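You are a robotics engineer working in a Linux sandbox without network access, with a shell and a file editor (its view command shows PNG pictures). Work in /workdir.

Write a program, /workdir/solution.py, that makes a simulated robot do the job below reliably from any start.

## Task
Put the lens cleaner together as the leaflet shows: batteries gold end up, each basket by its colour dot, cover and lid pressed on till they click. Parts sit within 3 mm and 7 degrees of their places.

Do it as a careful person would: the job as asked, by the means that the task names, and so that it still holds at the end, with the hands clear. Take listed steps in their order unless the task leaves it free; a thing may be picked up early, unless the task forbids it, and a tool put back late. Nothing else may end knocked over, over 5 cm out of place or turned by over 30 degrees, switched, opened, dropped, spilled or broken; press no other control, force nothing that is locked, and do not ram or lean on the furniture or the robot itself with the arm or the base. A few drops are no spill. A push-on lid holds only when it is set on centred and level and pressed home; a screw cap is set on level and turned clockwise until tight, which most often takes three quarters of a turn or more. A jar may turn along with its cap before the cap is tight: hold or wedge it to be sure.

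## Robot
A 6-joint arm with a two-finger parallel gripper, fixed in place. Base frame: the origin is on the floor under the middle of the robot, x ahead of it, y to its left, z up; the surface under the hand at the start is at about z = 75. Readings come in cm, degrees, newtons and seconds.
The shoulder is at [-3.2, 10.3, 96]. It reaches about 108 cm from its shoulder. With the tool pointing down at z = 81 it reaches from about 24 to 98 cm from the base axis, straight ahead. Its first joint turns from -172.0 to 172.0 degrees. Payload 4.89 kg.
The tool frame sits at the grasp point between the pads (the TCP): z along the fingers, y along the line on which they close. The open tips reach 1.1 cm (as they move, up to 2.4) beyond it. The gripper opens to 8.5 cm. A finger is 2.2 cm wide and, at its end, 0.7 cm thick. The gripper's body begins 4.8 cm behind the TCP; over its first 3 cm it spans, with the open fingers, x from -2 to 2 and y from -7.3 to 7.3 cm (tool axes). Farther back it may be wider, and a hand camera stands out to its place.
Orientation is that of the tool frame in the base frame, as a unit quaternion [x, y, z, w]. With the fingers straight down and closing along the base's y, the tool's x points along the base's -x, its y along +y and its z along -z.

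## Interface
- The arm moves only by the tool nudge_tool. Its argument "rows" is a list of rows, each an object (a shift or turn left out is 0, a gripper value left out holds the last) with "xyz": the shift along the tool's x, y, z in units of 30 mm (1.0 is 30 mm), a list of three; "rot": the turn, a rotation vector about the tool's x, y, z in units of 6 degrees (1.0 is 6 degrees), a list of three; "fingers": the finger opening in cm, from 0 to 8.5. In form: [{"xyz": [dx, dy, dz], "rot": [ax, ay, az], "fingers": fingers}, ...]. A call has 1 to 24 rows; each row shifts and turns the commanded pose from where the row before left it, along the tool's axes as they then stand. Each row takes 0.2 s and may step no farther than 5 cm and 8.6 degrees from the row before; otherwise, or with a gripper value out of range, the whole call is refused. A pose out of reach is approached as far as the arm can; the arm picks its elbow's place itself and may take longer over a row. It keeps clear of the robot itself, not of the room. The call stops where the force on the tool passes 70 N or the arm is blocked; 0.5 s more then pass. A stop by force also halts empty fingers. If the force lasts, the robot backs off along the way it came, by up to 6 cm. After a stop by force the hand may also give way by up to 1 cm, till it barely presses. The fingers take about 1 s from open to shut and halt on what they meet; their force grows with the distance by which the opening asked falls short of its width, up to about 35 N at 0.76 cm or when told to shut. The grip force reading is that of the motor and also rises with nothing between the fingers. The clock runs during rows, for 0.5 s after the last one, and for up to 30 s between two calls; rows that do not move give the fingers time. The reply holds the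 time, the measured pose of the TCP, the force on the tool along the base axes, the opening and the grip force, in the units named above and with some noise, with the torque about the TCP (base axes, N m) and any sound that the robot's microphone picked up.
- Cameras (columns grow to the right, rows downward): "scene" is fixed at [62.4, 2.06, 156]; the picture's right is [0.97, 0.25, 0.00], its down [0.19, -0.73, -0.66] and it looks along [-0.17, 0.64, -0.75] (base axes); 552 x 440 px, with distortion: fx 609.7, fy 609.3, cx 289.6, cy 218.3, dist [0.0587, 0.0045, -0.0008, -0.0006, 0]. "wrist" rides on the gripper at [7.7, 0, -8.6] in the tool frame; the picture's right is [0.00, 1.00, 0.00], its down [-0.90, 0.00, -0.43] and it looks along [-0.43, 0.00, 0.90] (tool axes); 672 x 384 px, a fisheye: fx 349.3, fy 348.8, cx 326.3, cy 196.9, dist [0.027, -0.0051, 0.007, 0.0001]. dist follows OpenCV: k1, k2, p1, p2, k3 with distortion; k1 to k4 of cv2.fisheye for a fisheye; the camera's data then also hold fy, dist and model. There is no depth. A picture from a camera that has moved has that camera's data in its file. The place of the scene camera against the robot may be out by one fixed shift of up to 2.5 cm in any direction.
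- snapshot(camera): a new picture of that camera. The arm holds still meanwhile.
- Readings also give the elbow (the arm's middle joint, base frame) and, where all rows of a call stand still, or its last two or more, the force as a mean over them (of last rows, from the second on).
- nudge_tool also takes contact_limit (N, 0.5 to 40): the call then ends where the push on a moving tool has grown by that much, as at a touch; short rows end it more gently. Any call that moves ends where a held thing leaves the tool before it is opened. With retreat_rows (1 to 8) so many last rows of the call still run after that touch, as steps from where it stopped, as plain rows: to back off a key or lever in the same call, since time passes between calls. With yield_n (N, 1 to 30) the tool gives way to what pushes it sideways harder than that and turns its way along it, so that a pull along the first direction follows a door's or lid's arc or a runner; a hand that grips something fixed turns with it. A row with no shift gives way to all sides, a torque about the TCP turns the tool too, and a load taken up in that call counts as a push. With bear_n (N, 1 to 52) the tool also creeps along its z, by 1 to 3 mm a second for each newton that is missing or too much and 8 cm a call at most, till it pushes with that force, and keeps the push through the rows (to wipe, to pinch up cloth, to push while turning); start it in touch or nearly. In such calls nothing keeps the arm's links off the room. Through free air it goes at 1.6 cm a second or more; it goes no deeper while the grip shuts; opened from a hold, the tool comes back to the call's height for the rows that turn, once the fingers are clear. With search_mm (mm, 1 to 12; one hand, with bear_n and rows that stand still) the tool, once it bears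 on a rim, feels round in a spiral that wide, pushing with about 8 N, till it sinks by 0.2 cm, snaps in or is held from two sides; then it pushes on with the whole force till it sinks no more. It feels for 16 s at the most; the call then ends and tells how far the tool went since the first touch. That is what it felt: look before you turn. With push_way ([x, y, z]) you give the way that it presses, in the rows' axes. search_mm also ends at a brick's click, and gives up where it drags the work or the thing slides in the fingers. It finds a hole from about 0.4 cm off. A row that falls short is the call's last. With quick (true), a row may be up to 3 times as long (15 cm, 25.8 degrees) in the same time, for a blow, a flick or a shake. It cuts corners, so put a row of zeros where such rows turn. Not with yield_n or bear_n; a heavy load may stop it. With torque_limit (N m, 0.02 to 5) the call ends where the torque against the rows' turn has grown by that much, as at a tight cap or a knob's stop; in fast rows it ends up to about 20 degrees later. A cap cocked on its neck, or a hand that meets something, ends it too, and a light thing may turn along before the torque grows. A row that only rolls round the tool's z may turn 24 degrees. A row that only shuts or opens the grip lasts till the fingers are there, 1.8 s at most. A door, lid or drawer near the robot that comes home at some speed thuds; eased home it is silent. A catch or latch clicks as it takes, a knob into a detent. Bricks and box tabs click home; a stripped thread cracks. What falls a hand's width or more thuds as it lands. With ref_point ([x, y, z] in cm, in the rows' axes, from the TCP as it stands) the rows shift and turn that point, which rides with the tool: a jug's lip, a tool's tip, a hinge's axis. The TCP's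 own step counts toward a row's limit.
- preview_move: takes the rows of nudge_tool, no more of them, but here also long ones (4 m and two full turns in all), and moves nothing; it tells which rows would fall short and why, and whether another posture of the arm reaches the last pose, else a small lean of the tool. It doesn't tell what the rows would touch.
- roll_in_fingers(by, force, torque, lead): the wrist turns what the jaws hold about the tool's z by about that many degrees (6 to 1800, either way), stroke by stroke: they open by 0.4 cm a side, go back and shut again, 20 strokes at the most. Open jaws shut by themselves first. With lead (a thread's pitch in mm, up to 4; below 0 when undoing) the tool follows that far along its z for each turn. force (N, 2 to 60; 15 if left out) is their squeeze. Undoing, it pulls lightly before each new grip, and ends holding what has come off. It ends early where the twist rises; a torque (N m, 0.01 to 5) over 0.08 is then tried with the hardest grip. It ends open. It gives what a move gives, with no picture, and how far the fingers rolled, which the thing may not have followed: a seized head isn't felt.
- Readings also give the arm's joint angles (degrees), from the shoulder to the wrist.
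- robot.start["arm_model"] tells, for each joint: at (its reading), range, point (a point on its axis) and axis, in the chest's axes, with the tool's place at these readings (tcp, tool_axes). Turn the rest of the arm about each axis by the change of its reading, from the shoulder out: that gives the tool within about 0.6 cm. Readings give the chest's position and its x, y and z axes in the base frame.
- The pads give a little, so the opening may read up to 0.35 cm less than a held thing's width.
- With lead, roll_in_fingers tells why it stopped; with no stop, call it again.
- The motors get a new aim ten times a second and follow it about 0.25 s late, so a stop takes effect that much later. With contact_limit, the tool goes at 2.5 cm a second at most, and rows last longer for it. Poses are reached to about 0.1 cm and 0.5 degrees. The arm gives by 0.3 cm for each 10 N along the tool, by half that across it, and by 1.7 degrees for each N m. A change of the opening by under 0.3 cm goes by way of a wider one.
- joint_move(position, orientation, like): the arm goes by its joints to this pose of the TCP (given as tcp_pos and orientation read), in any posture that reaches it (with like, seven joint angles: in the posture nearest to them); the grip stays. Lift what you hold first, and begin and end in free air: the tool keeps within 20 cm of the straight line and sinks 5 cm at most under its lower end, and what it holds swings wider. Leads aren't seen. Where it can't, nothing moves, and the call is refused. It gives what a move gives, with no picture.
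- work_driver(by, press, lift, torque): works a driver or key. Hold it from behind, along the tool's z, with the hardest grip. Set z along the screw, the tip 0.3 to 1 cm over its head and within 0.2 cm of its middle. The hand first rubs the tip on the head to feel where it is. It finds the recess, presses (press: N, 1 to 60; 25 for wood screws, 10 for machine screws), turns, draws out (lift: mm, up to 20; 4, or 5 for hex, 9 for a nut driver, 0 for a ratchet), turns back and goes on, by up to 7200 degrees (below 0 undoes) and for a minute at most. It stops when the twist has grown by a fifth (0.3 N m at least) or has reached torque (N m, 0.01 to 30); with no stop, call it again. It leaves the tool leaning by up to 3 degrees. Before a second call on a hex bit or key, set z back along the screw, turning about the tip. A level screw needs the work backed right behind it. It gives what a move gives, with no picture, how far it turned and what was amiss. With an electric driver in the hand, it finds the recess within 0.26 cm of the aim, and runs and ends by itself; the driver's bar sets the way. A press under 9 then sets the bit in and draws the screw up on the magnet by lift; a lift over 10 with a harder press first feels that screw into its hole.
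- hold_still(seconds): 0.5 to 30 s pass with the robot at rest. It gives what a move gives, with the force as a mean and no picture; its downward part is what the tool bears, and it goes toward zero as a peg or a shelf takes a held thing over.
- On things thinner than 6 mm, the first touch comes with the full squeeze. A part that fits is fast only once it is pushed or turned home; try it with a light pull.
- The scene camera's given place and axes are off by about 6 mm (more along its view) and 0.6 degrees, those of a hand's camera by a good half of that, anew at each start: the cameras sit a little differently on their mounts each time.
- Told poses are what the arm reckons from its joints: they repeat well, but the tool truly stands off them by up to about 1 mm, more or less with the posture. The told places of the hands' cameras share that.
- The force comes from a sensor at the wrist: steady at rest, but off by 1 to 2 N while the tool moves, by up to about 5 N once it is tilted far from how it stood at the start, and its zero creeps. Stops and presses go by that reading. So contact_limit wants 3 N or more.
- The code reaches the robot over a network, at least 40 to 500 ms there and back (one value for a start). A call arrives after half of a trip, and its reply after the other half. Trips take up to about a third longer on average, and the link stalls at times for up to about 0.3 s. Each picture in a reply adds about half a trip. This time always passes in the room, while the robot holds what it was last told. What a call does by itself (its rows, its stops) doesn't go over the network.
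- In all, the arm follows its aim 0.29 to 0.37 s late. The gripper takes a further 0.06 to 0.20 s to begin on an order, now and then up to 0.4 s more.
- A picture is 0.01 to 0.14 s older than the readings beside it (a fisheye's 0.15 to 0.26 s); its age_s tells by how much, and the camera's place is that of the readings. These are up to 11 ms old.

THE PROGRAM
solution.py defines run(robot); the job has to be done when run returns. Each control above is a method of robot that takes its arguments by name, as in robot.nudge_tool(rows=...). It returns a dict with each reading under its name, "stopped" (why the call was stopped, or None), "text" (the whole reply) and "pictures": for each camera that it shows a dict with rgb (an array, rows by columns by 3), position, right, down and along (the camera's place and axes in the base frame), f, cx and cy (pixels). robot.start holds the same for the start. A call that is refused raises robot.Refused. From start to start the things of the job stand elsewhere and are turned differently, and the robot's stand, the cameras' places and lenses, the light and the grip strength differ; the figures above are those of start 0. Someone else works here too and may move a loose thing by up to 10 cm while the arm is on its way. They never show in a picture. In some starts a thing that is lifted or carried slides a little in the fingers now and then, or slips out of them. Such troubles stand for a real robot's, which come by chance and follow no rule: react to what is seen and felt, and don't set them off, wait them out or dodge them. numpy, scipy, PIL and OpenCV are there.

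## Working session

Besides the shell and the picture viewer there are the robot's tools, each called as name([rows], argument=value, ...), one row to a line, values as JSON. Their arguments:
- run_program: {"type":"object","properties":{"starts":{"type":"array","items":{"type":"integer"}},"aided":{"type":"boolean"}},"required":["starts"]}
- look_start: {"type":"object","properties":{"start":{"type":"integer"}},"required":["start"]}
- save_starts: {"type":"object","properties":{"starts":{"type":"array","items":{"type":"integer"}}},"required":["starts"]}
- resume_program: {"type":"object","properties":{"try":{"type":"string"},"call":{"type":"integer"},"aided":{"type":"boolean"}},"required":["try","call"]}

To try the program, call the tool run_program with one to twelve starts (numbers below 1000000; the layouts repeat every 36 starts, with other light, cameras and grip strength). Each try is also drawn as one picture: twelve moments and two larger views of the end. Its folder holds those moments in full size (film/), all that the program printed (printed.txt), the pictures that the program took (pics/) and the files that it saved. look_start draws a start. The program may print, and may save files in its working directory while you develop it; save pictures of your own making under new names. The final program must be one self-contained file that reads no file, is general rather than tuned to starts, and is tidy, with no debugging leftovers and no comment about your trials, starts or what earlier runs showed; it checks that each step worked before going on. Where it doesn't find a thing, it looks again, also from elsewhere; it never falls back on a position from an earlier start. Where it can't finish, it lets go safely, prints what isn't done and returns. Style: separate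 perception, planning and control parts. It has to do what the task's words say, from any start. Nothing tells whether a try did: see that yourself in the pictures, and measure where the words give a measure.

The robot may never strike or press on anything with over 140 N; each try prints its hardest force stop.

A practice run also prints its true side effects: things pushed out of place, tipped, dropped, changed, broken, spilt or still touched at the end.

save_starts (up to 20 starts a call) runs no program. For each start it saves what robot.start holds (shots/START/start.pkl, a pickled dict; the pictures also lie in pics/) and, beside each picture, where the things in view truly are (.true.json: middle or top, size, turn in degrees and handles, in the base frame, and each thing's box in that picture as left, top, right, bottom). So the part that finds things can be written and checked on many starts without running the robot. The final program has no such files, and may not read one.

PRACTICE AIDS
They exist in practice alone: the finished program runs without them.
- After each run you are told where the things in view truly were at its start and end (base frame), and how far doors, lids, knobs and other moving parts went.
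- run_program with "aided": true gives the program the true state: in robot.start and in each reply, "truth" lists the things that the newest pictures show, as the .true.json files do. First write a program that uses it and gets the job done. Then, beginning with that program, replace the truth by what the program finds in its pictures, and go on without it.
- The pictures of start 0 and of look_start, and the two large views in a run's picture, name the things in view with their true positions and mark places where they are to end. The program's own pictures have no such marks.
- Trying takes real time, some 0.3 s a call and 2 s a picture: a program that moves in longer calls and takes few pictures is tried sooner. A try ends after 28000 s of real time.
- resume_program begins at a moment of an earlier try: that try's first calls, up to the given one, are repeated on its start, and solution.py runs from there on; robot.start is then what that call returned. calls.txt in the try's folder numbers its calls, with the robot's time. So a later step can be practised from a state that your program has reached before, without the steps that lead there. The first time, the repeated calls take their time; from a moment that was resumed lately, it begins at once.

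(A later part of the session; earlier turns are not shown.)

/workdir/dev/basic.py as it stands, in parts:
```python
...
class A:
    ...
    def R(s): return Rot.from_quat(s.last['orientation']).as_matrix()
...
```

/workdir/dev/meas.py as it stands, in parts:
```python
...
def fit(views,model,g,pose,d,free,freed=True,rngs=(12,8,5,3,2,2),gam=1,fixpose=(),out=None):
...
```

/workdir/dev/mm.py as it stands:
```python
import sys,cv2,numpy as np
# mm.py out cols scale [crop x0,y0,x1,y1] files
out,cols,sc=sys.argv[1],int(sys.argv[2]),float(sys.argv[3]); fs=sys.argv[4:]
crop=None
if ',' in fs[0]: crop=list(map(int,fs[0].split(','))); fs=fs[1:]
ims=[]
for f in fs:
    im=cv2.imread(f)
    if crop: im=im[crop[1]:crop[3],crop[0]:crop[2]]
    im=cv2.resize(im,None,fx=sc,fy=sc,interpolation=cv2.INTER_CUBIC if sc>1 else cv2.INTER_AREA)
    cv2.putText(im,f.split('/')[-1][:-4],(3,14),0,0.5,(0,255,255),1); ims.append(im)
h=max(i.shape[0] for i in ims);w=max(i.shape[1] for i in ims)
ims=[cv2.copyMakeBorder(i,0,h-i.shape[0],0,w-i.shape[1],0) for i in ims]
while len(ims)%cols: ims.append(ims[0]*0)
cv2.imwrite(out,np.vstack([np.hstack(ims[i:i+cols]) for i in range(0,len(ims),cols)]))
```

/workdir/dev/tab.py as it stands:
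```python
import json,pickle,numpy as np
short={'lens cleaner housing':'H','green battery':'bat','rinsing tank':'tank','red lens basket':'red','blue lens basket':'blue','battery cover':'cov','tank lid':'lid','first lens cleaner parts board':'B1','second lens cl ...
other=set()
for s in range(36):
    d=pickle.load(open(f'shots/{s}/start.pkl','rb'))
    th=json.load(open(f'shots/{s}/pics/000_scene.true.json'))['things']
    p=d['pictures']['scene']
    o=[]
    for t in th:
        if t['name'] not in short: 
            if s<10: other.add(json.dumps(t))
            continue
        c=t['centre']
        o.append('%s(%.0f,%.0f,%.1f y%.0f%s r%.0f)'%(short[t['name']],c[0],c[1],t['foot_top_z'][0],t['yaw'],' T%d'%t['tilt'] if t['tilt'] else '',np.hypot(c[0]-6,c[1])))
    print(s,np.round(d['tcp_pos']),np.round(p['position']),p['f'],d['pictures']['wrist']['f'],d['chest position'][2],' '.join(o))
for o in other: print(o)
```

```bash
cd /workdir && cat > dev/t2.py <<'E'
import sys;sys.path.insert(0,'dev')
from meas import *
np.set_printoptions(suppress=True,linewidth=200)
L=[l for l in pickle.load(open('runs/004_start0/log.pkl','rb')) if l['tag'] in('H','over')]+pickle.load(open('runs/005_start0/log.pkl','rb'))[::2]
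L2=[l for l in pickle.load(open('runs/004_start0/log.pkl','rb')) if l['tag'] in('H','over')]+pickle.load(open('runs/005_start0/log.pkl','rb'))[1::2]
g=dict(hx=6.08,hy=3.49,r=.73,z=2.8,z0=0,px=-2.12,py=0,phx=3.24,phy=1.85,pz=2,bx=3.75,by=0,bhx=1.08,bhy=2.04,br=.3,bz=4,cx=3.73,cy=0,cd=.95,cr=.77,rx=-3.62,ux=-.62,dy=-2.7,dr=.39)
p=np.array([49.9,49.3,75,0,0,np.radians(32)])
def alt(l):
    c=dict(l['pictures']['wrist']);d=l['last'];R=Rot.from_quat(d['orientation']).as_matrix()
    c['position']=d['tcp_pos']+R@[7.66,-.045,-8.59];M=R@Rot.from_euler('ZXY',[90.05,-25.5,.07],degrees=True).as_matrix()
    c['right'],c['down'],c['along']=M.T;return c
for V in ([l['pictures']['wrist'] for l in L2],[alt(l) for l in L],[l['pictures']['wrist'] for l in L]):
    p1,d,g1=fit(V,H,g,p,np.array([0,0,0,0,0,-.2]),['z'])
    p1,d,g1=fit(V,H,g,p1,d,[k for k in g if k!='bz'],rngs=(3,2,2))
for v in V: fit([v],H,g1,p1,d,[],False,rngs=(3,2),fixpose=(3,4))
E
python3 dev/t2.py
```

```text
med 0.276 pose [50.037 49.244 74.949] [-0.06  0.25 32.03] d [-0.278 -0.191  0.631] [ 0.044  0.006 -0.316] {'z': 2.808}
med 0.239 pose [50.035 49.239 74.936] [-0.12  0.14 32.09] d [-0.298 -0.18   0.611] [ 0.04  -0.001 -0.371] {'hx': 6.103, 'hy': 3.502, 'r': 0.723, 'z': 2.823, 'z0': 0.259, 'px': -2.121, 'py': -0.002, 'phx': 3.239, 'phy': 1.844, 'pz': 2.047, 'bx': 3.789, 'by': -0.007, 'bhx': 1.086, 'bhy': 2.042, 'br': 0.319, 'cx': 3.751, 'cy': -0.006, 'cd': 0.945, 'cr': 0.763, 'rx': -3.623, 'ux': -0.619, 'dy': -2.709, 'dr': 0.381}
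med 0.298 pose [50.012 49.261 75.01 ] [-0.13  0.13 31.99] d [-0.133 -0.161  0.734] [ 0.059  0.05  -0.37 ] {'z': 2.802}
med 0.246 pose [50.008 49.254 74.997] [-0.19  0.02 32.05] d [-0.145 -0.143  0.703] [ 0.053  0.044 -0.421] {'hx': 6.102, 'hy': 3.504, 'r': 0.734, 'z': 2.812, 'z0': 0.238, 'px': -2.116, 'py': -0.001, 'phx': 3.244, 'phy': 1.844, 'pz': 2.031, 'bx': 3.79, 'by': -0.008, 'bhx': 1.084, 'bhy': 2.038, 'br': 0.318, 'cx': 3.749, 'cy': -0.007, 'cd': 0.946, 'cr': 0.758, 'rx': -3.621, 'ux': -0.616, 'dy': -2.71, 'dr': 0.38}
med 0.301 pose [50.045 49.244 74.959] [-0.11  0.21 32.38] d [-0.175 -0.124  0.311] [ 0.017  0.039 -0.326] {'z': 2.806}
med 0.27 pose [50.044 49.241 74.952] [-0.17  0.12 32.45] d [-0.171 -0.118  0.273] [ 0.014  0.041 -0.319] {'hx': 6.081, 'hy': 3.49, 'r': 0.724, 'z': 2.815, 'z0': 0.25, 'px': -2.113, 'py': -0.002, 'phx': 3.23, 'phy': 1.839, 'pz': 2.039, 'bx': 3.771, 'by': -0.01, 'bhx': 1.082, 'bhy': 2.03, 'br': 0.314, 'cx': 3.733, 'cy': -0.006, 'cd': 0.942, 'cr': 0.761, 'rx': -3.611, 'ux': -0.619, 'dy': -2.7, 'dr': 0.379}
med 0.204 pose [50.008 49.2   75.041] [-0.17  0.12 32.35] d [-0.171 -0.118  0.273] [ 0.014  0.041 -0.319] {}
med 0.189 pose [50.065 49.234 74.862] [-0.17  0.12 32.45] d [-0.171 -0.118  0.273] [ 0.014  0.041 -0.319] {}
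med 0.152 pose [50.04  49.229 74.933] [-0.17  0.12 32.45] d [-0.171 -0.118  0.273] [ 0.014  0.041 -0.319] {}
med 0.171 pose [50.051 49.232 74.921] [-0.17  0.12 32.47] d [-0.171 -0.118  0.273] [ 0.014  0.041 -0.319] {}
med 0.159 pose [50.03  49.256 74.962] [-0.17  0.12 32.31] d [-0.171 -0.118  0.273] [ 0.014  0.041 -0.319] {}
med 0.158 pose [50.027 49.255 74.98 ] [-0.17  0.12 32.47] d [-0.171 -0.118  0.273] [ 0.014  0.041 -0.319] {}
med 0.206 pose [50.058 49.247 74.964] [-0.17  0.12 32.5 ] d [-0.171 -0.118  0.273] [ 0.014  0.041 -0.319] {}
med 0.16 pose [50.053 49.253 74.982] [-0.17  0.12 32.36] d [-0.171 -0.118  0.273] [ 0.014  0.041 -0.319] {}
med 0.165 pose [50.039 49.26  75.004] [-0.17  0.12 32.73] d [-0.171 -0.118  0.273] [ 0.014  0.041 -0.319] {}
med 0.125 pose [50.037 49.234 74.963] [-0.17  0.12 32.42] d [-0.171 -0.118  0.273] [ 0.014  0.041 -0.319] {}
med 0.162 pose [50.045 49.262 74.94 ] [-0.17  0.12 32.46] d [-0.171 -0.118  0.273] [ 0.014  0.041 -0.319] {}
med 0.163 pose [50.044 49.252 74.962] [-0.17  0.12 32.58] d [-0.171 -0.118  0.273] [ 0.014  0.041 -0.319] {}
```

```bash
cd /workdir && cat > dev/t3.py <<'E'
import pickle,json,numpy as np,cv2
def rays(c,uv):
    K=np.array([[c['f'],0,c['cx']],[0,c['fy'],c['cy']],[0,0,1]])
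    q=cv2.undistortPoints(np.array(uv,float).reshape(-1,1,2),K,c['dist']).reshape(-1,2)
    return np.c_[q,np.ones(len(q))]@np.array([c['right'],c['down'],c['along']])
for s in range(36):
    c=pickle.load(open(f'shots/{s}/start.pkl','rb'))['pictures']['scene']
    T=[t for t in json.load(open(f'shots/{s}/pics/000_scene.true.json'))['things']][:8]
    P=np.array([t['centre'] for t in T])
    h,sa,v=cv2.split(cv2.cvtColor(cv2.GaussianBlur(c['rgb'],(0,0),.8).astype(np.float32)/255,cv2.COLOR_RGB2HSV))
    M={'red':((h<14)|(h>345))&(sa>.6)&(v>.15),'blue':(h>208)&(h<240)&(sa>.6)&(v>.15),'teal':(h>150)&(h<200)&(sa>.3)&(v>.12),'green':(h>95)&(h<150)&(sa>.5)&(v>.08)}
    pts=[]
    for k,m in M.items():
        n,lab,st,ce=cv2.connectedComponentsWithStats(m.astype(np.uint8))
        for i in range(1,n):
            r=rays(c,ce[i])[0];t=(77-c['position'][2])/r[2];p=c['position']+t*r
            area=st[i,4]*(t/c['f'])**2
            if not(1.5<area<60) or np.hypot(p[0],p[1])>115: continue
            b=(lab==i).astype(np.uint8);ring=(cv2.dilate(b,np.ones((21,21)))>0)&(cv2.dilate(b,np.ones((7,7)))==0)
            pts.append((k,p,area,np.median(v[ring])/np.median(v),np.linalg.norm(P[:,:2]-p[:2],axis=1).min()))
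    good=np.array([p[1] for p in pts if p[3]<1.6])
    print(s,((P.max(0)+P.min(0))/2)[:2].round(),np.median(good,0)[:2].round(),' '.join('%s%s%.1f'%(p[0][0],'+' if p[4]<5 else '-',p[3]) for p in pts))
E
python3 dev/t3.py
```

```text
0 [54. 61.] [45. 69.] r+1.1 b+1.1 t-0.7 t-2.0 t-1.9 t+0.8 t+0.6 t-1.6 g+0.7 g+0.6
1 [72. 50.] [63. 67.] r+1.1 b+1.1 t+0.8 t+0.7 g+0.4
2 [54. 52.] [47. 62.] r+1.0 b+1.1 t-1.7 t-2.0 t-2.2 t-2.2 t+0.9 t+0.4 g+0.6 g+0.8
3 [59. 55.] [56. 65.] r+0.6 b+0.8 t+0.5 t+1.0 g+0.3
4 [56. 48.] [53. 45.] r-2.1 r-2.3 r+0.7 b+0.7 t-2.0 t-2.2 t-2.3 t-2.3 t+1.1 t+0.4 g+0.4 g+0.7
5 [64. 52.] [56. 64.] r+0.8 b+1.2 t-1.0 t+0.8 t+0.6 g+0.8 g+0.7
6 [ 65. -23.] [ 69. -29.] r-1.9 r-1.9 r+1.2 b-0.6 b-0.6 b+1.3 t+0.9 t-1.8 t-1.9 t-2.0 t+0.3 t+0.7 g+0.7
7 [58. 68.] [45. 75.] r+0.6 b+1.0 b-1.1 b-1.1 t+1.1 t+0.8 t-1.7 g+0.3
8 [61. 49.] [52. 59.] r-1.8 r-1.9 r+0.8 b+1.3 t-1.7 t-1.9 t-2.0 t+1.1 t+0.5
9 [62. 52.] [47. 63.] r+0.5 b-1.1 b+1.2 t-0.9 t-2.0 t-1.9 t-1.7 t+0.8 t+0.7 g+0.8
10 [47. 62.] [44. 70.] r+1.0 b+1.2 t-2.1 t+1.0 t-1.8 t+0.8 t+0.6 g+1.0
11 [58. 62.] [49. 70.] r+0.8 b+1.0 t-1.7 t-2.0 t+0.5 t+0.9
12 [62. 50.] [57. 63.] r+1.1 b+1.0 t-1.9 t-1.8 t-1.5 t+0.7 t+0.4 g+0.7 g+0.9
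13 [69. 52.] [64. 66.] r-1.8 r+0.8 b+1.0 t-1.9 t+0.7 t-1.8 t+0.5 t-1.6 g+0.3
14 [65. 61.] [58. 59.] r+1.3 b+0.6 t-1.8 t+0.8 t-2.1 t+1.1 g+0.7
15 [50. 66.] [50. 73.] r+0.9 b+1.0 t-1.7 t-1.5 t+0.8 t+0.9 g+0.8 g+0.7
16 [56. 50.] [51. 46.] r-1.9 r-2.0 r+1.2 b+0.9 t-1.9 t-2.0 t-2.1 t-2.1 t+0.3 t+0.8 g-0.9 g-0.9
17 [70. 56.] [58. 69.] r+1.1 b+1.1 t-0.8 t+0.7 t+0.5
18 [58. 66.] [54. 63.] r+1.2 b+1.1 t-1.8 t+0.4 t+0.8 g+0.3 g+0.4
19 [47. 56.] [42. 68.] r-2.0 r+1.2 b+1.1 t-1.8 t-2.0 t-2.0 t-2.1 t+0.9 t+0.7 g+1.1 g+0.4
20 [70. 49.] [65. 62.] r+0.5 b+0.9 t+1.1 t+0.7 g+0.8 g+0.9
21 [64. 49.] [61. 56.] r-2.2 r-2.3 r+1.0 b+1.4 t-2.2 t-2.3 t-2.4 t-2.4 t+0.8 t+0.8 g+1.1 g+0.4
22 [50. 58.] [49. 70.] r-2.0 r+0.9 b+0.9 t-1.9 t-2.1 t-2.1 t+1.0 t+1.1 g+0.4
23 [56. 54.] [51. 56.] r+1.3 r+0.5 b+0.7 t-1.9 t-2.0 t-2.1 t+0.5 t+1.1 g+0.8 g+1.1
24 [48. 61.] [45. 76.] r+0.7 b+1.0 t-0.7 t-1.6 t+0.9 t-1.5 t+0.4 t-1.4
25 [61. 53.] [59. 58.] r+0.7 b+0.7 t-1.6 t-1.7 t-1.8 t+0.3 t+0.7 g+0.3 g+0.6
26 [56. 53.] [55. 65.] r+1.0 b+0.9 t-1.8 t-1.8 t-1.9 t-1.9 t+0.9 t+0.5 g+0.6 g+0.3
27 [67. 45.] [63. 56.] r+0.6 b+1.1 t-1.6 t-1.7 t-1.8 t+0.9 t+0.4 g+0.8
28 [69. 59.] [64. 67.] r+0.9 b+1.2 t+0.9 t+1.1 g+0.9 g+0.9
29 [56. 51.] [44. 58.] r-1.7 r-1.8 r+0.5 b+1.0 t-1.7 t-1.8 t-1.9 t+0.8 t+1.2
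30 [58. 60.] [54. 69.] r+1.1 b+0.5 t+0.9 t+0.8 g+0.3 g+0.4
31 [52. 59.] [43. 57.] r-1.9 r-2.0 r+1.0 b+0.6 t-1.8 t-2.0 t-2.1 t+1.0 t+0.4 g-0.9
32 [47. 47.] [48. 53.] r+0.6 b-0.8 b+1.3 t-2.1 t-2.2 t-2.3 t+0.8 t+1.1 t-1.1 g+0.4
33 [52. 52.] [48. 59.] r+1.0 b+0.5 t-2.1 t-1.9 t+1.1 t+0.4 t-1.7 g+0.8 g+0.9
34 [63. 48.] [62. 48.] r-1.6 r-1.7 r+1.1 b+0.5 t-1.5 t-1.7 t-1.8 t+0.3 t+0.3 t+0.9 g+0.3
35 [54. 53.] [42. 56.] r-2.1 r+0.6 b-0.6 b+1.3 t-0.9 t-2.2 t-2.2 t-2.0 t+1.1 t-1.9 t+0.3 g+0.6 g+0.8
```

```bash
cd /workdir && cat > solution.py <<'E'
import numpy as np, pickle, cv2
from scipy.spatial.transform import Rotation as Rot
def down(yaw,tilt=0):
    return (Rot.from_euler('z',yaw,degrees=True)*Rot.from_euler('y',180-tilt,degrees=True)).as_matrix()
def rays(c,uv):
    K=np.array([[c['f'],0,c['cx']],[0,c['fy'],c['cy']],[0,0,1]])
    q=cv2.undistortPoints(np.array(uv,float).reshape(-1,1,2),K,c['dist']).reshape(-1,2)
    return np.c_[q,np.ones(len(q))]@np.array([c['right'],c['down'],c['along']])
def centre(c):
    h,sa,v=cv2.split(cv2.cvtColor(cv2.GaussianBlur(c['rgb'],(0,0),.8).astype(np.float32)/255,cv2.COLOR_RGB2HSV))
    M={'red':((h<14)|(h>345))&(sa>.6)&(v>.15),'blue':(h>208)&(h<240)&(sa>.6)&(v>.15),'teal':(h>150)&(h<200)&(sa>.3)&(v>.12),'green':(h>95)&(h<150)&(sa>.5)&(v>.08)}
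    pts=[]
    for k,m in M.items():
        n,lab,st,ce=cv2.connectedComponentsWithStats(m.astype(np.uint8))
        for i in range(1,n):
            r=rays(c,ce[i])[0];t=(77-c['position'][2])/r[2];p=c['position']+t*r
            area=st[i,4]*(t/c['f'])**2
            if not(1<area<60) or np.hypot(p[0],p[1])>110: continue
            b=(lab==i).astype(np.uint8);ring=(cv2.dilate(b,np.ones((21,21)))>0)&(cv2.dilate(b,np.ones((7,7)))==0)
            if np.median(v[ring])/np.median(v)<1.45: pts.append(p)
    return np.median(pts,0)
def run(robot):
    S={'last':robot.start};log=[]
    C=[np.array(robot.start['tcp_pos']),Rot.from_quat(robot.start['orientation']).as_matrix()]
    def go(p,R):
        p=np.array(p,float);p0,R0=C
        rv=Rot.from_matrix(R0.T@R).as_rotvec(degrees=True)
        n=int(max(1,np.ceil(np.linalg.norm(p-p0)/4.5),np.ceil(np.linalg.norm(rv)/8)))
        rows=[];Rc=R0
        for i in range(n):
            rows.append({'xyz':list(Rc.T@(p-p0)/n/3),'rot':list(rv/n/6)});Rc=Rc@Rot.from_rotvec(rv/n,degrees=True).as_matrix()
        S['last']=robot.nudge_tool(rows=rows+[{},{}]);C[:]=[p,R]
    def snap(tag):
        r=robot.snapshot(camera='wrist');r['tag']=tag;r['last']=S['last'];log.append(r)
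    c=centre(robot.start['pictures']['scene'])
    d=c[:2]-[6,0];r=np.linalg.norm(d);a=np.degrees(np.arctan2(d[1],d[0]))
    go([*C[0][:2],106],C[1])
    for rr,lat in ((-20,-22),(-20,-3),(-20,16),(0,16),(0,-3),(0,-22)):
        b=np.radians(a)+lat/r;q=min(r+rr,80)
        go([6+q*np.cos(b),q*np.sin(b),105 if rr==0 else 99],down(np.degrees(b)));snap('survey')
    pickle.dump(log,open('log.pkl','wb'))
E
```

```text
(no output)
```

run_program(starts=[1,4,6,7,10,13,14,20,23,29,33,35], aided=true)

```text
start 1: the program ran to its end; ended at 14 s after 13 calls; force stops 0; side effects: none; picture: runs/006_start1/film.png
truly, at the start (base frame, cm): lens cleaner housing middle [75.1, 56.6, 77.0], turned -16.0 degrees; green battery middle [93.0, 53.7, 77.5], turned -86.0 degrees; green battery middle [74.4, 30.9, 77.5], turned 20.0 degrees; rinsing tank middle [55.9, 56.4, 77.0], turned 95.0 degrees; red lens basket middle [51.3, 65.3, 77.2], turned 84.0 degrees; blue lens basket middle [59.8, 67.3, 77.2], turned -132.0 degrees; battery cover middle [83.4, 45.9, 77.4], turned -11.0 degrees; tank lid middle [68.9, 68.4, 76.6], turned -74.0 degrees
truly, at the end (base frame, cm): lens cleaner housing middle [75.1, 56.6, 77.0], turned -16.0 degrees; green battery middle [93.0, 53.7, 77.5], turned -86.0 degrees; green battery middle [74.4, 30.9, 77.5], turned 20.0 degrees; rinsing tank middle [55.9, 56.4, 77.0], turned 95.0 degrees; red lens basket middle [51.3, 65.3, 77.2], turned 84.0 degrees; blue lens basket middle [59.8, 67.3, 77.2], turned -132.0 degrees; battery cover middle [83.4, 45.9, 77.4], turned -11.0 degrees; tank lid middle [68.9, 68.4, 76.6], turned -74.0 degrees; second lens cleaner parts board middle [82.6, 42.6, 75.9], turned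 -45.0 degrees; first lens cleaner parts board middle [60.2, 65.1, 75.4], turned -46.0 degrees; lens solution bottle middle [102.8, 39.7, 85.6], turned -38.0 degrees; lens cleaner leaflet middle [80.6, 80.2, 88.3], turned -45.0 degrees; blue flip lid middle [104.9, 61.8, 83.7], turned to -0.0 degrees (shut 0.0, open 150.0); bottle cap middle [104.9, 61.8, 82.4], turned -35.0 degrees
truly, parts that move: pump head slides from 0 (shut) to 13 (open) mm: -0 at the start, -0 to -0 on the way, -0 at the end; blue flip lid turns from 0 (shut) to 150 (open) degrees: -0 at the start, -0 to -0 on the way, -0 at the end

start 4: the program ran to its end; ended at 14 s after 13 calls; force stops 0; side effects: none; picture: runs/006_start4/film.png
truly, at the start (base frame, cm): lens cleaner housing middle [64.8, 53.7, 77.0], turned -72.0 degrees; green battery middle [58.5, 32.0, 77.5], turned -11.0 degrees; green battery middle [57.2, 42.8, 77.5], turned 10.0 degrees; rinsing tank middle [49.3, 39.4, 76.2], turned -139.0 degrees; red lens basket middle [37.5, 64.0, 76.4], turned -82.0 degrees; blue lens basket middle [50.9, 48.4, 76.2], turned -132.0 degrees; battery cover middle [73.7, 44.3, 77.4], turned 15.0 degrees; tank lid middle [55.2, 63.3, 76.6], turned -130.0 degrees; second lens cleaner parts board middle [72.2, 38.1, 75.9], turned -52.0 degrees; pump head middle [92.0, 36.3, 99.8], slid to -0.0 (shut 0.0, open 1.3); screw pump middle [92.2, 36.2, 86.5], turned -38.0 degrees
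truly, at the end (base frame, cm): lens cleaner housing middle [64.8, 53.7, 77.0], turned -72.0 degrees; green battery middle [58.5, 32.0, 77.5], turned -11.0 degrees; green battery middle [57.2, 42.8, 77.5], turned 10.0 degrees; rinsing tank middle [49.3, 39.4, 76.2], turned -139.0 degrees; red lens basket middle [37.5, 64.0, 76.4], turned -82.0 degrees; blue lens basket middle [50.9, 48.4, 76.2], turned -132.0 degrees; battery cover middle [73.7, 44.3, 77.4], turned 15.0 degrees; tank lid middle [55.2, 63.3, 76.6], turned -130.0 degrees; pump head middle [92.0, 36.3, 99.8], slid to -0.0 (shut 0.0, open 1.3); screw pump middle [92.2, 36.2, 86.5], turned -38.0 degrees; second lens cleaner parts board middle [72.2, 38.1, 75.9], turned -52.0 degrees; lens solution bottle middle [92.2, 36.2, 85.6], turned -38.0 degrees
truly, parts that move: pump head slides from 0 (shut) to 13 (open) mm: -0 at the start, -0 to -0 on the way, -0 at the end

start 6: the program ran to its end; ended at 17 s after 13 calls; force stops 0; side effects: none; picture: runs/006_start6/film.png
truly, at the start (base frame, cm): lens cleaner housing middle [59.3, -11.3, 77.0], turned -64.0 degrees; green battery middle [58.6, -41.5, 75.7], turned 46.0 degrees; green battery middle [65.3, -44.4, 77.5], turned 14.0 degrees; rinsing tank middle [45.1, -15.6, 76.2], turned 14.0 degrees; red lens basket middle [77.1, -1.8, 77.2], turned -90.0 degrees; blue lens basket middle [70.5, -1.9, 77.2], turned -40.0 degrees; battery cover middle [68.8, -21.3, 76.6], turned -62.0 degrees; tank lid middle [84.8, -10.8, 76.6], turned 151.0 degrees; pump head middle [50.5, -49.6, 99.8], slid to -0.0 (shut 0.0, open 1.3); screw pump middle [50.3, -49.8, 86.5], turned -128.0 degrees; lens solution bottle middle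 [50.3, -49.8, 85.6], turned -128.0 degrees; second lens cleaner parts board middle [52.4, -30.2, 75.9], turned -135.0 degrees; blue flip lid middle [68.7, -56.8, 83.7], turned to -0.0 degrees (shut 0.0, open 150.0); bottle cap middle [68.7, -56.8, 82.4], turned -160.0 degrees; blue flip lid middle [72.4, -51.8, 83.7], turned to -0.0 degrees (shut 0.0, open 150.0); bottle cap middle [72.5, -51.9, 82.4], turned -125.0 degrees
truly, at the end (base frame, cm): lens cleaner housing middle [59.3, -11.3, 77.0], turned -64.0 degrees; green battery middle [58.6, -41.5, 75.7], turned 46.0 degrees; green battery middle [65.3, -44.4, 77.5], turned 14.0 degrees; rinsing tank middle [45.1, -15.6, 76.2], turned 14.0 degrees; red lens basket middle [77.1, -1.8, 77.2], turned -90.0 degrees; blue lens basket middle [70.5, -1.9, 77.2], turned -40.0 degrees; battery cover middle [68.8, -21.3, 76.6], turned -62.0 degrees; tank lid middle [84.8, -10.8, 76.6], turned 151.0 degrees; pump head middle [50.5, -49.6, 99.8], slid to -0.0 (shut 0.0, open 1.3); screw pump middle [50.3, -49.8, 86.5], turned -128.0 degrees; lens solution bottle middle [50.3, -49.8, 85.6], turned -128.0 degrees; blue flip lid middle [68.7, -56.8, 83.7], turned to -0.0 degrees (shut 0.0, open 150.0); blue flip lid middle [72.4, -51.8, 83.7], turned to -0.0 degrees (shut 0.0, open 150.0); bottle cap middle [68.7, -56.8, 82.4], turned -160.0 degrees; bottle cap middle [72.5, -51.9, 82.4], turned -125.0 degrees; blue-capped travel bottle middle [68.7, -56.8, 79.0], turned -160.0 degrees
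truly, parts that move: pump head slides from 0 (shut) to 13 (open) mm: -0 at the start, -0 to -0 on the way, -0 at the end; blue flip lid turns from 0 (shut) to 150 (open) degrees: -0 at the start, -0 to -0 on the way, -0 at the end; blue flip lid turns from 0 (shut) to 150 (open) degrees: -0 at the start, -0 to -0 on the way, -0 at the end; blue flip lid turns from 0 (shut) to 150 (open) degrees: -0 at the start, -0 to -0 on the way, -0 at the end

start 7: the program ran to its end; ended at 15 s after 13 calls; force stops 0; side effects: none; picture: runs/006_start7/film.png
truly, at the start (base frame, cm): lens cleaner housing middle [62.7, 65.5, 77.0], turned -171.0 degrees; green battery middle [77.5, 50.7, 78.3], turned -16.0 degrees; green battery middle [56.2, 57.0, 77.5], turned -163.0 degrees; rinsing tank middle [48.6, 77.0, 77.0], turned -125.0 degrees; red lens basket middle [38.3, 65.4, 76.4], turned -128.0 degrees; blue lens basket middle [46.5, 84.3, 76.7], turned -20.0 degrees; battery cover middle [71.6, 57.5, 77.4], turned 65.0 degrees; tank lid middle [58.3, 76.0, 76.6], turned -128.0 degrees; first lens cleaner parts board middle [49.6, 75.5, 75.4], turned -45.0 degrees; second lens cleaner parts board middle [72.0, 49.1, 75.9], turned -31.0 degrees
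truly, at the end (base frame, cm): lens cleaner housing middle [62.7, 65.5, 77.0], turned -171.0 degrees; green battery middle [77.5, 50.7, 78.3], turned -16.0 degrees; green battery middle [56.2, 57.0, 77.5], turned -163.0 degrees; rinsing tank middle [48.6, 77.0, 77.0], turned -125.0 degrees; red lens basket middle [38.3, 65.4, 76.4], turned -128.0 degrees; blue lens basket middle [46.5, 84.3, 76.7], turned -20.0 degrees; battery cover middle [71.6, 57.5, 77.4], turned 65.0 degrees; tank lid middle [58.3, 76.0, 76.6], turned -128.0 degrees; first lens cleaner parts board middle [49.6, 75.5, 75.4], turned -45.0 degrees; second lens cleaner parts board middle [72.0, 49.1, 75.9], turned -31.0 degrees; pump head middle [92.0, 50.5, 99.8], slid to -0.0 (shut 0.0, open 1.3); lens cleaner leaflet middle [73.1, 91.4, 88.3], turned -49.0 degrees; screw pump middle [92.2, 50.4, 86.5], turned -38.0 degrees; funnel middle [47.4, 94.0, 78.1], turned -5.0 degrees; lens solution bottle middle [92.2, 50.4, 85.6], turned -38.0 degrees
truly, parts that move: pump head slides from 0 (shut) to 13 (open) mm: -0 at the start, -0 to -0 on the way, -0 at the end

start 10: the program ran to its end; ended at 20 s after 13 calls; force stops 0; side effects: none; picture: runs/006_start10/film.png
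truly, at the start (base frame, cm): lens cleaner housing middle [45.3, 54.0, 77.0], turned -158.0 degrees; green battery middle [62.3, 52.5, 78.3], turned -122.0 degrees; green battery middle [49.6, 43.0, 75.7], turned 137.0 degrees; rinsing tank middle [47.9, 72.6, 77.0], turned 97.0 degrees; red lens basket middle [31.9, 76.4, 76.4], turned -53.0 degrees; blue lens basket middle [36.3, 63.3, 77.2], turned -115.0 degrees; battery cover middle [59.6, 55.6, 77.4], turned 132.0 degrees; tank lid middle [42.1, 80.3, 76.6], turned -28.0 degrees
truly, at the end (base frame, cm): lens cleaner housing middle [45.3, 54.0, 77.0], turned -158.0 degrees; green battery middle [62.3, 52.5, 78.3], turned -122.0 degrees; green battery middle [49.6, 43.0, 75.7], turned 137.0 degrees; rinsing tank middle [47.9, 72.6, 77.0], turned 97.0 degrees; red lens basket middle [31.9, 76.4, 76.4], turned -53.0 degrees; blue lens basket middle [36.3, 63.3, 77.2], turned -115.0 degrees; battery cover middle [59.6, 55.6, 77.4], turned 132.0 degrees; tank lid middle [42.1, 80.3, 76.6], turned -28.0 degrees; pump head middle [81.4, 46.9, 99.8], slid to -0.0 (shut 0.0, open 1.3); screw pump middle [81.6, 46.8, 86.5], turned -38.0 degrees; second lens cleaner parts board middle [60.8, 49.6, 75.9], turned -46.0 degrees; lens solution bottle middle [81.6, 46.8, 85.6], turned -38.0 degrees; blue flip lid middle [83.7, 68.9, 83.7], turned to -0.0 degrees (shut 0.0, open 150.0); bottle cap middle [83.7, 68.9, 82.4], turned -35.0 degrees; blue flip lid middle [88.6, 65.2, 83.7], turned to -0.0 degrees (shut 0.0, open 150.0); bottle cap middle [88.7, 65.2, 82.4], turned -70.0 degrees
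truly, parts that move: pump head slides from 0 (shut) to 13 (open) mm: -0 at the start, -0 to -0 on the way, -0 at the end; blue flip lid turns from 0 (shut) to 150 (open) degrees: -0 at the start, -0 to -0 on the way, -0 at the end; blue flip lid turns from 0 (shut) to 150 (open) degrees: -0 at the start, -0 to -0 on the way, -0 at the end; blue flip lid turns from 0 (shut) to 150 (open) degrees: -0 at the start, -0 to -0 on the way, -0 at the end

start 13: the program ran to its end; ended at 20 s after 13 calls; force stops 0; side effects: none; picture: runs/006_start13/film.png
truly, at the start (base frame, cm): lens cleaner housing middle [71.8, 53.4, 77.0], turned -45.0 degrees; green battery middle [76.4, 31.7, 77.5], turned 88.0 degrees; green battery middle [66.3, 42.0, 77.5], turned 128.0 degrees; rinsing tank middle [55.5, 54.4, 76.9], turned -166.0 degrees; red lens basket middle [54.4, 72.1, 76.4], turned 49.0 degrees; blue lens basket middle [62.7, 64.2, 77.2], turned 40.0 degrees; battery cover middle [83.5, 53.6, 77.2], turned -146.0 degrees; tank lid middle [68.2, 68.1, 76.6], turned 59.0 degrees
truly, at the end (base frame, cm): lens cleaner housing middle [71.8, 53.4, 77.0], turned -45.0 degrees; green battery middle [76.4, 31.7, 77.5], turned 88.0 degrees; green battery middle [66.3, 42.0, 77.5], turned 128.0 degrees; rinsing tank middle [55.5, 54.4, 76.9], turned -166.0 degrees; red lens basket middle [54.4, 72.1, 76.4], turned 49.0 degrees; blue lens basket middle [62.7, 64.2, 77.2], turned 40.0 degrees; battery cover middle [83.5, 53.6, 77.2], turned -146.0 degrees; tank lid middle [68.2, 68.1, 76.6], turned 59.0 degrees; screw pump middle [102.8, 39.7, 86.5], turned -38.0 degrees; second lens cleaner parts board middle [85.4, 43.4, 75.9],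 turned -32.0 degrees; lens solution bottle middle [102.8, 39.7, 85.6], turned -38.0 degrees; first lens cleaner parts board middle [60.4, 63.8, 75.4], turned -46.0 degrees; blue flip lid middle [104.9, 61.8, 83.7], turned to -0.0 degrees (shut 0.0, open 150.0); bottle cap middle [104.9, 61.8, 82.4], turned -35.0 degrees; lens cleaner leaflet middle [83.0, 78.0, 88.3], turned -45.0 degrees; blue flip lid middle [109.9, 58.1, 83.7], turned to -0.0 degrees (shut 0.0, open 150.0)
truly, parts that move: pump head slides from 0 (shut) to 13 (open) mm: -0 at the start, -0 to -0 on the way, -0 at the end; blue flip lid turns from 0 (shut) to 150 (open) degrees: -0 at the start, -0 to -0 on the way, -0 at the end; blue flip lid turns from 0 (shut) to 150 (open) degrees: -0 at the start, -0 to -0 on the way, -0 at the end

start 14: the program ran to its end; ended at 15 s after 13 calls; force stops 0; side effects: none; picture: runs/006_start14/film.png
truly, at the start (base frame, cm): lens cleaner housing middle [65.7, 54.2, 77.0], turned 25.0 degrees; green battery middle [69.6, 46.4, 77.5], turned -83.0 degrees; green battery middle [51.8, 51.9, 77.5], turned -23.0 degrees; rinsing tank middle [78.9, 60.0, 76.2], turned -141.0 degrees; red lens basket middle [47.6, 68.9, 77.2], turned 148.0 degrees; blue lens basket middle [58.8, 57.1, 76.2], turned 46.0 degrees; battery cover middle [82.7, 45.9, 77.4], turned -61.0 degrees; tank lid middle [58.0, 76.1, 76.6], turned 138.0 degrees
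truly, at the end (base frame, cm): lens cleaner housing middle [65.7, 54.2, 77.0], turned 25.0 degrees; green battery middle [69.6, 46.4, 77.5], turned -83.0 degrees; green battery middle [51.8, 51.9, 77.5], turned -23.0 degrees; rinsing tank middle [78.9, 60.0, 76.2], turned -141.0 degrees; red lens basket middle [47.6, 68.9, 77.2], turned 148.0 degrees; blue lens basket middle [58.8, 57.1, 76.2], turned 46.0 degrees; battery cover middle [82.7, 45.9, 77.4], turned -61.0 degrees; tank lid middle [58.0, 76.1, 76.6], turned 138.0 degrees; pump head middle [99.1, 43.4, 99.8], slid to -0.0 (shut 0.0, open 1.3); screw pump middle [99.3, 43.3, 86.5], turned -38.0 degrees; second lens cleaner parts board middle [76.1, 39.1, 75.9], turned -63.0 degrees; lens solution bottle middle [99.3, 43.3, 85.6], turned -38.0 degrees; first lens cleaner parts board middle [57.4, 69.1, 75.4], turned -47.0 degrees; blue flip lid middle [101.4, 65.4, 83.7], turned to -0.0 degrees (shut 0.0, open 150.0); bottle cap middle [101.4, 65.4, 82.4], turned -35.0 degrees
truly, parts that move: pump head slides from 0 (shut) to 13 (open) mm: -0 at the start, -0 to -0 on the way, -0 at the end; blue flip lid turns from 0 (shut) to 150 (open) degrees: -0 at the start, -0 to -0 on the way, -0 at the end

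start 20: the program ran to its end; ended at 14 s after 13 calls; force stops 0; side effects: none; picture: runs/006_start20/film.png
truly, at the start (base frame, cm): lens cleaner housing middle [64.8, 46.2, 77.0], turned 25.0 degrees; green battery middle [71.6, 63.9, 77.5], turned 37.0 degrees; green battery middle [92.2, 28.8, 77.5], turned 152.0 degrees; rinsing tank middle [48.4, 66.3, 76.7], turned -10.0 degrees; red lens basket middle [51.1, 52.8, 76.4], turned 31.0 degrees; blue lens basket middle [65.0, 59.9, 77.2], turned -41.0 degrees; battery cover middle [91.7, 52.2, 77.1], turned 104.0 degrees; tank lid middle [63.3, 68.7, 76.6], turned -78.0 degrees
truly, at the end (base frame, cm): lens cleaner housing middle [64.8, 46.2, 77.0], turned 25.0 degrees; green battery middle [71.6, 63.9, 77.5], turned 37.0 degrees; green battery middle [92.2, 28.8, 77.5], turned 152.0 degrees; rinsing tank middle [48.4, 66.3, 76.7], turned -10.0 degrees; red lens basket middle [51.1, 52.8, 76.4], turned 31.0 degrees; blue lens basket middle [65.0, 59.9, 77.2], turned -41.0 degrees; battery cover middle [91.7, 52.2, 77.1], turned 104.0 degrees; tank lid middle [63.3, 68.7, 76.6], turned -78.0 degrees; pump head middle [102.6, 39.9, 99.8], slid to -0.0 (shut 0.0, open 1.3); screw pump middle [102.8, 39.8, 86.5], turned -38.0 degrees; second lens cleaner parts board middle [84.7, 43.4, 75.9], turned -45.0 degrees; lens solution bottle middle [102.8, 39.8, 85.6], turned -38.0 degrees; first lens cleaner parts board middle [60.2, 64.9, 75.4], turned -45.0 degrees; blue flip lid middle [104.9, 61.9, 83.7], turned to -0.0 degrees (shut 0.0, open 150.0); bottle cap middle [104.9, 61.9, 82.4], turned -35.0 degrees; lens cleaner leaflet middle [82.0, 80.5, 88.3], turned -41.0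 degrees
truly, parts that move: pump head slides from 0 (shut) to 13 (open) mm: -0 at the start, -0 to -0 on the way, -0 at the end; blue flip lid turns from 0 (shut) to 150 (open) degrees: -0 at the start, -0 to -0 on the way, -0 at the end

start 23: the program ran to its end; ended at 18 s after 13 calls; force stops 0; side effects: none; picture: runs/006_start23/film.png
truly, at the start (base frame, cm): lens cleaner housing middle [59.5, 54.4, 77.0], turned -47.0 degrees; green battery middle [73.9, 55.5, 77.5], turned 109.0 degrees; green battery middle [65.7, 38.0, 78.3], turned 124.0 degrees; rinsing tank middle [51.4, 45.4, 76.2], turned 119.0 degrees; red lens basket middle [38.1, 57.4, 76.7], turned 81.0 degrees; blue lens basket middle [48.1, 53.5, 76.2], turned -135.0 degrees; battery cover middle [74.4, 42.0, 77.4], turned 34.0 degrees; tank lid middle [46.7, 70.1, 76.6], turned 65.0 degrees; second lens cleaner parts board middle [68.8, 37.6, 75.9], turned -45.0 degrees
truly, at the end (base frame, cm): lens cleaner housing middle [59.5, 54.4, 77.0], turned -47.0 degrees; green battery middle [73.9, 55.5, 77.5], turned 109.0 degrees; green battery middle [65.7, 38.0, 78.3], turned 124.0 degrees; rinsing tank middle [51.4, 45.4, 76.2], turned 119.0 degrees; red lens basket middle [38.1, 57.4, 76.7], turned 81.0 degrees; blue lens basket middle [48.1, 53.5, 76.2], turned -135.0 degrees; battery cover middle [74.4, 42.0, 77.4], turned 34.0 degrees; tank lid middle [46.7, 70.1, 76.6], turned 65.0 degrees; pump head middle [88.5, 39.9, 99.8], slid to -0.0 (shut 0.0, open 1.3); screw pump middle [88.7, 39.7, 86.5], turned -38.0 degrees; second lens cleaner parts board middle [68.8, 37.6, 75.9], turned -45.0 degrees; lens solution bottle middle [88.7, 39.7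, 85.6], turned -38.0 degrees; blue flip lid middle [90.7, 61.8, 83.7], turned to -0.0 degrees (shut 0.0, open 150.0); bottle cap middle [90.8, 61.8, 82.4], turned -35.0 degrees; blue flip lid middle [95.7, 58.1, 83.7], turned to -0.0 degrees (shut 0.0, open 150.0); bottle cap middle [95.7, 58.1, 82.4], turned -70.0 degrees
truly, parts that move: pump head slides from 0 (shut) to 13 (open) mm: -0 at the start, -0 to -0 on the way, -0 at the end; blue flip lid turns from 0 (shut) to 150 (open) degrees: -0 at the start, -0 to -0 on the way, -0 at the end; blue flip lid turns from 0 (shut) to 150 (open) degrees: -0 at the start, -0 to -0 on the way, -0 at the end; blue flip lid turns from 0 (shut) to 150 (open) degrees: -0 at the start, -0 to -0 on the way, -0 at the end

start 29: the program ran to its end; ended at 18 s after 13 calls; force stops 0; side effects: none; picture: runs/006_start29/film.png
truly, at the start (base frame, cm): lens cleaner housing middle [47.2, 36.3, 77.0], turned 153.0 degrees; green battery middle [67.9, 48.5, 77.5], turned 165.0 degrees; green battery middle [65.8, 53.1, 77.5], turned -60.0 degrees; rinsing tank middle [37.4, 58.8, 77.0], turned -67.0 degrees; red lens basket middle [36.9, 49.3, 76.2], turned -43.0 degrees; blue lens basket middle [51.9, 56.6, 77.2], turned 56.0 degrees; battery cover middle [75.1, 43.5, 77.2], turned 118.0 degrees; tank lid middle [47.7, 66.0, 76.6], turned -67.0 degrees; second lens cleaner parts board middle [68.4, 35.5, 75.9], turned -45.0 degrees; pump head middle [88.5, 32.8, 99.8], slid to -0.0 (shut 0.0, open 1.3); screw pump middle [88.7, 32.7, 86.5], turned -38.0 degrees; lens solution bottle middle [88.7, 32.7, 85.6], turned -38.0 degrees
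truly, at the end (base frame, cm): lens cleaner housing middle [47.2, 36.3, 77.0], turned 153.0 degrees; green battery middle [67.9, 48.5, 77.5], turned 165.0 degrees; green battery middle [65.8, 53.1, 77.5], turned -60.0 degrees; rinsing tank middle [37.4, 58.8, 77.0], turned -67.0 degrees; red lens basket middle [36.9, 49.3, 76.2], turned -43.0 degrees; blue lens basket middle [51.9, 56.6, 77.2], turned 56.0 degrees; battery cover middle [75.1, 43.5, 77.2], turned 118.0 degrees; tank lid middle [47.7, 66.0, 76.6], turned -67.0 degrees; pump head middle [88.5, 32.8, 99.8], slid to -0.0 (shut 0.0, open 1.3); second lens cleaner parts board middle [68.4, 35.5, 75.9], turned -45.0 degrees; lens solution bottle middle [88.7, 32.7, 85.6], turned -38.0 degrees; blue flip lid middle [90.7, 54.7, 83.7], turned to -0.0 degrees (shut 0.0, open 150.0); bottle cap middle [90.8, 54.8, 82.4], turned -35.0 degrees; blue flip lid middle [95.7, 51.0, 83.7], turned to -0.0 degrees (shut 0.0, open 150.0); bottle cap middle [95.7, 51.1, 82.4], turned -70.0 degrees; blue-capped travel bottle middle [90.8, 54.8, 79.0], turned -35.0 degrees
truly, parts that move: pump head slides from 0 (shut) to 13 (open) mm: -0 at the start, -0 to -0 on the way, -0 at the end; pink flip lid turns from 0 (shut) to 150 (open) degrees: -0 at the start, -0 to -0 on the way, -0 at the end; blue flip lid turns from 0 (shut) to 150 (open) degrees: -0 at the start, -0 to -0 on the way, -0 at the end; blue flip lid turns from 0 (shut) to 150 (open) degrees: -0 at the start, -0 to -0 on the way, -0 at the end; blue flip lid turns from 0 (shut) to 150 (open) degrees: -0 at the start, -0 to -0 on the way, -0 at the end

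start 33: the program ran to its end; ended at 16 s after 13 calls; force stops 0; side effects: none; picture: runs/006_start33/film.png
truly, at the start (base frame, cm): lens cleaner housing middle [50.3, 48.6, 77.0], turned -152.0 degrees; green battery middle [57.6, 57.7, 77.5], turned 18.0 degrees; green battery middle [66.2, 35.2, 78.3], turned -158.0 degrees; rinsing tank middle [31.7, 60.3, 76.2], turned -151.0 degrees; red lens basket middle [43.3, 69.0, 77.2], turned -34.0 degrees; blue lens basket middle [35.5, 55.2, 76.4], turned 120.0 degrees; battery cover middle [71.4, 56.9, 77.0], turned 146.0 degrees; tank lid middle [54.6, 69.4, 76.6], turned 38.0 degrees
truly, at the end (base frame, cm): lens cleaner housing middle [50.3, 48.6, 77.0], turned -152.0 degrees; green battery middle [57.6, 57.7, 77.5], turned 18.0 degrees; green battery middle [66.2, 35.2, 78.3], turned -158.0 degrees; rinsing tank middle [31.7, 60.3, 76.2], turned -151.0 degrees; red lens basket middle [43.3, 69.0, 77.2], turned -34.0 degrees; blue lens basket middle [35.5, 55.2, 76.4], turned 120.0 degrees; battery cover middle [71.4, 56.9, 77.0], turned 146.0 degrees; tank lid middle [54.6, 69.4, 76.6], turned 38.0 degrees; second lens cleaner parts board middle [68.3, 44.2, 75.9], turned -52.0 degrees; lens solution bottle middle [88.7, 39.7, 85.6], turned -38.0 degrees; blue flip lid middle [90.7, 61.8, 83.7], turned to -0.0 degrees (shut 0.0, open 150.0); bottle cap middle [90.8, 61.8, 82.4], turned -35.0 degrees; first lens cleaner parts board middle [47.4, 65.4, 75.4], turned -46.0 degrees; blue flip lid middle [95.7, 58.1, 83.7], turned to -0.0 degrees (shut 0.0, open 150.0); bottle cap middle [95.7, 58.1, 82.4], turned -70.0 degrees; blue-capped travel bottle middle [90.8, 61.8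, 79.0], turned -35.0 degrees
truly, parts that move: pump head slides from 0 (shut) to 13 (open) mm: -0 at the start, -0 to -0 on the way, -0 at the end; blue flip lid turns from 0 (shut) to 150 (open) degrees: -0 at the start, -0 to -0 on the way, -0 at the end; blue flip lid turns from 0 (shut) to 150 (open) degrees: -0 at the start, -0 to -0 on the way, -0 at the end; blue flip lid turns from 0 (shut) to 150 (open) degrees: -0 at the start, -0 to -0 on the way, -0 at the end

start 35: the program ran to its end; ended at 14 s after 13 calls; force stops 0; side effects: none; picture: runs/006_start35/film.png
truly, at the start (base frame, cm): lens cleaner housing middle [53.9, 48.1, 77.0], turned -40.0 degrees; green battery middle [34.8, 47.8, 77.5], turned 6.0 degrees; green battery middle [73.0, 48.2, 77.5], turned 38.0 degrees; rinsing tank middle [50.3, 37.6, 76.2], turned 82.0 degrees; red lens basket middle [35.1, 53.4, 76.7], turned -14.0 degrees; blue lens basket middle [42.1, 54.6, 77.2], turned 110.0 degrees; battery cover middle [61.5, 52.5, 76.6], turned 123.0 degrees; tank lid middle [43.8, 68.1, 76.6], turned 138.0 degrees; first lens cleaner parts board middle [42.6, 61.4, 75.4], turned -45.0 degrees; second lens cleaner parts board middle [64.8, 34.8, 75.9], turned -37.0 degrees
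truly, at the end (base frame, cm): lens cleaner housing middle [53.9, 48.1, 77.0], turned -40.0 degrees; green battery middle [34.8, 47.8, 77.5], turned 6.0 degrees; green battery middle [73.0, 48.2, 77.5], turned 38.0 degrees; rinsing tank middle [50.3, 37.6, 76.2], turned 82.0 degrees; red lens basket middle [35.1, 53.4, 76.7], turned -14.0 degrees; blue lens basket middle [42.1, 54.6, 77.2], turned 110.0 degrees; battery cover middle [61.5, 52.5, 76.6], turned 123.0 degrees; tank lid middle [43.8, 68.1, 76.6], turned 138.0 degrees; pump head middle [85.0, 36.3, 99.8], slid to -0.0 (shut 0.0, open 1.3); screw pump middle [85.2, 36.2, 86.5], turned -38.0 degrees; second lens cleaner parts board middle [64.8, 34.8, 75.9], turned -37.0 degrees; lens solution bottle middle [85.2, 36.2, 85.6], turned -38.0 degrees; first lens cleaner parts board middle [42.6, 61.4, 75.4], turned -45.0 degrees; blue flip lid middle [87.2, 58.3, 83.7], turned to -0.0 degrees (shut 0.0, open 150.0); bottle cap middle [87.2, 58.3, 82.4], turned -35.0 degrees; lens cleaner leaflet middle [64.9, 76.6, 88.3], turned -45.0 degrees
truly, parts that move: pump head slides from 0 (shut) to 13 (open) mm: -0 at the start, -0 to -0 on the way, -0 at the end; blue flip lid turns from 0 (shut) to 150 (open) degrees: -0 at the start, -0 to -0 on the way, -0 at the end
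```

```bash
cd /workdir
python3 dev/mm.py dev/a.png 3 1 $(for s in 1 4 6 7 10 13 14 20 23 29 33 35; do ls runs/006_start$s/pics/*wrist.png | sed -n "$((s%2==0?6:7))p"; done)
```

```text
(no output)
```

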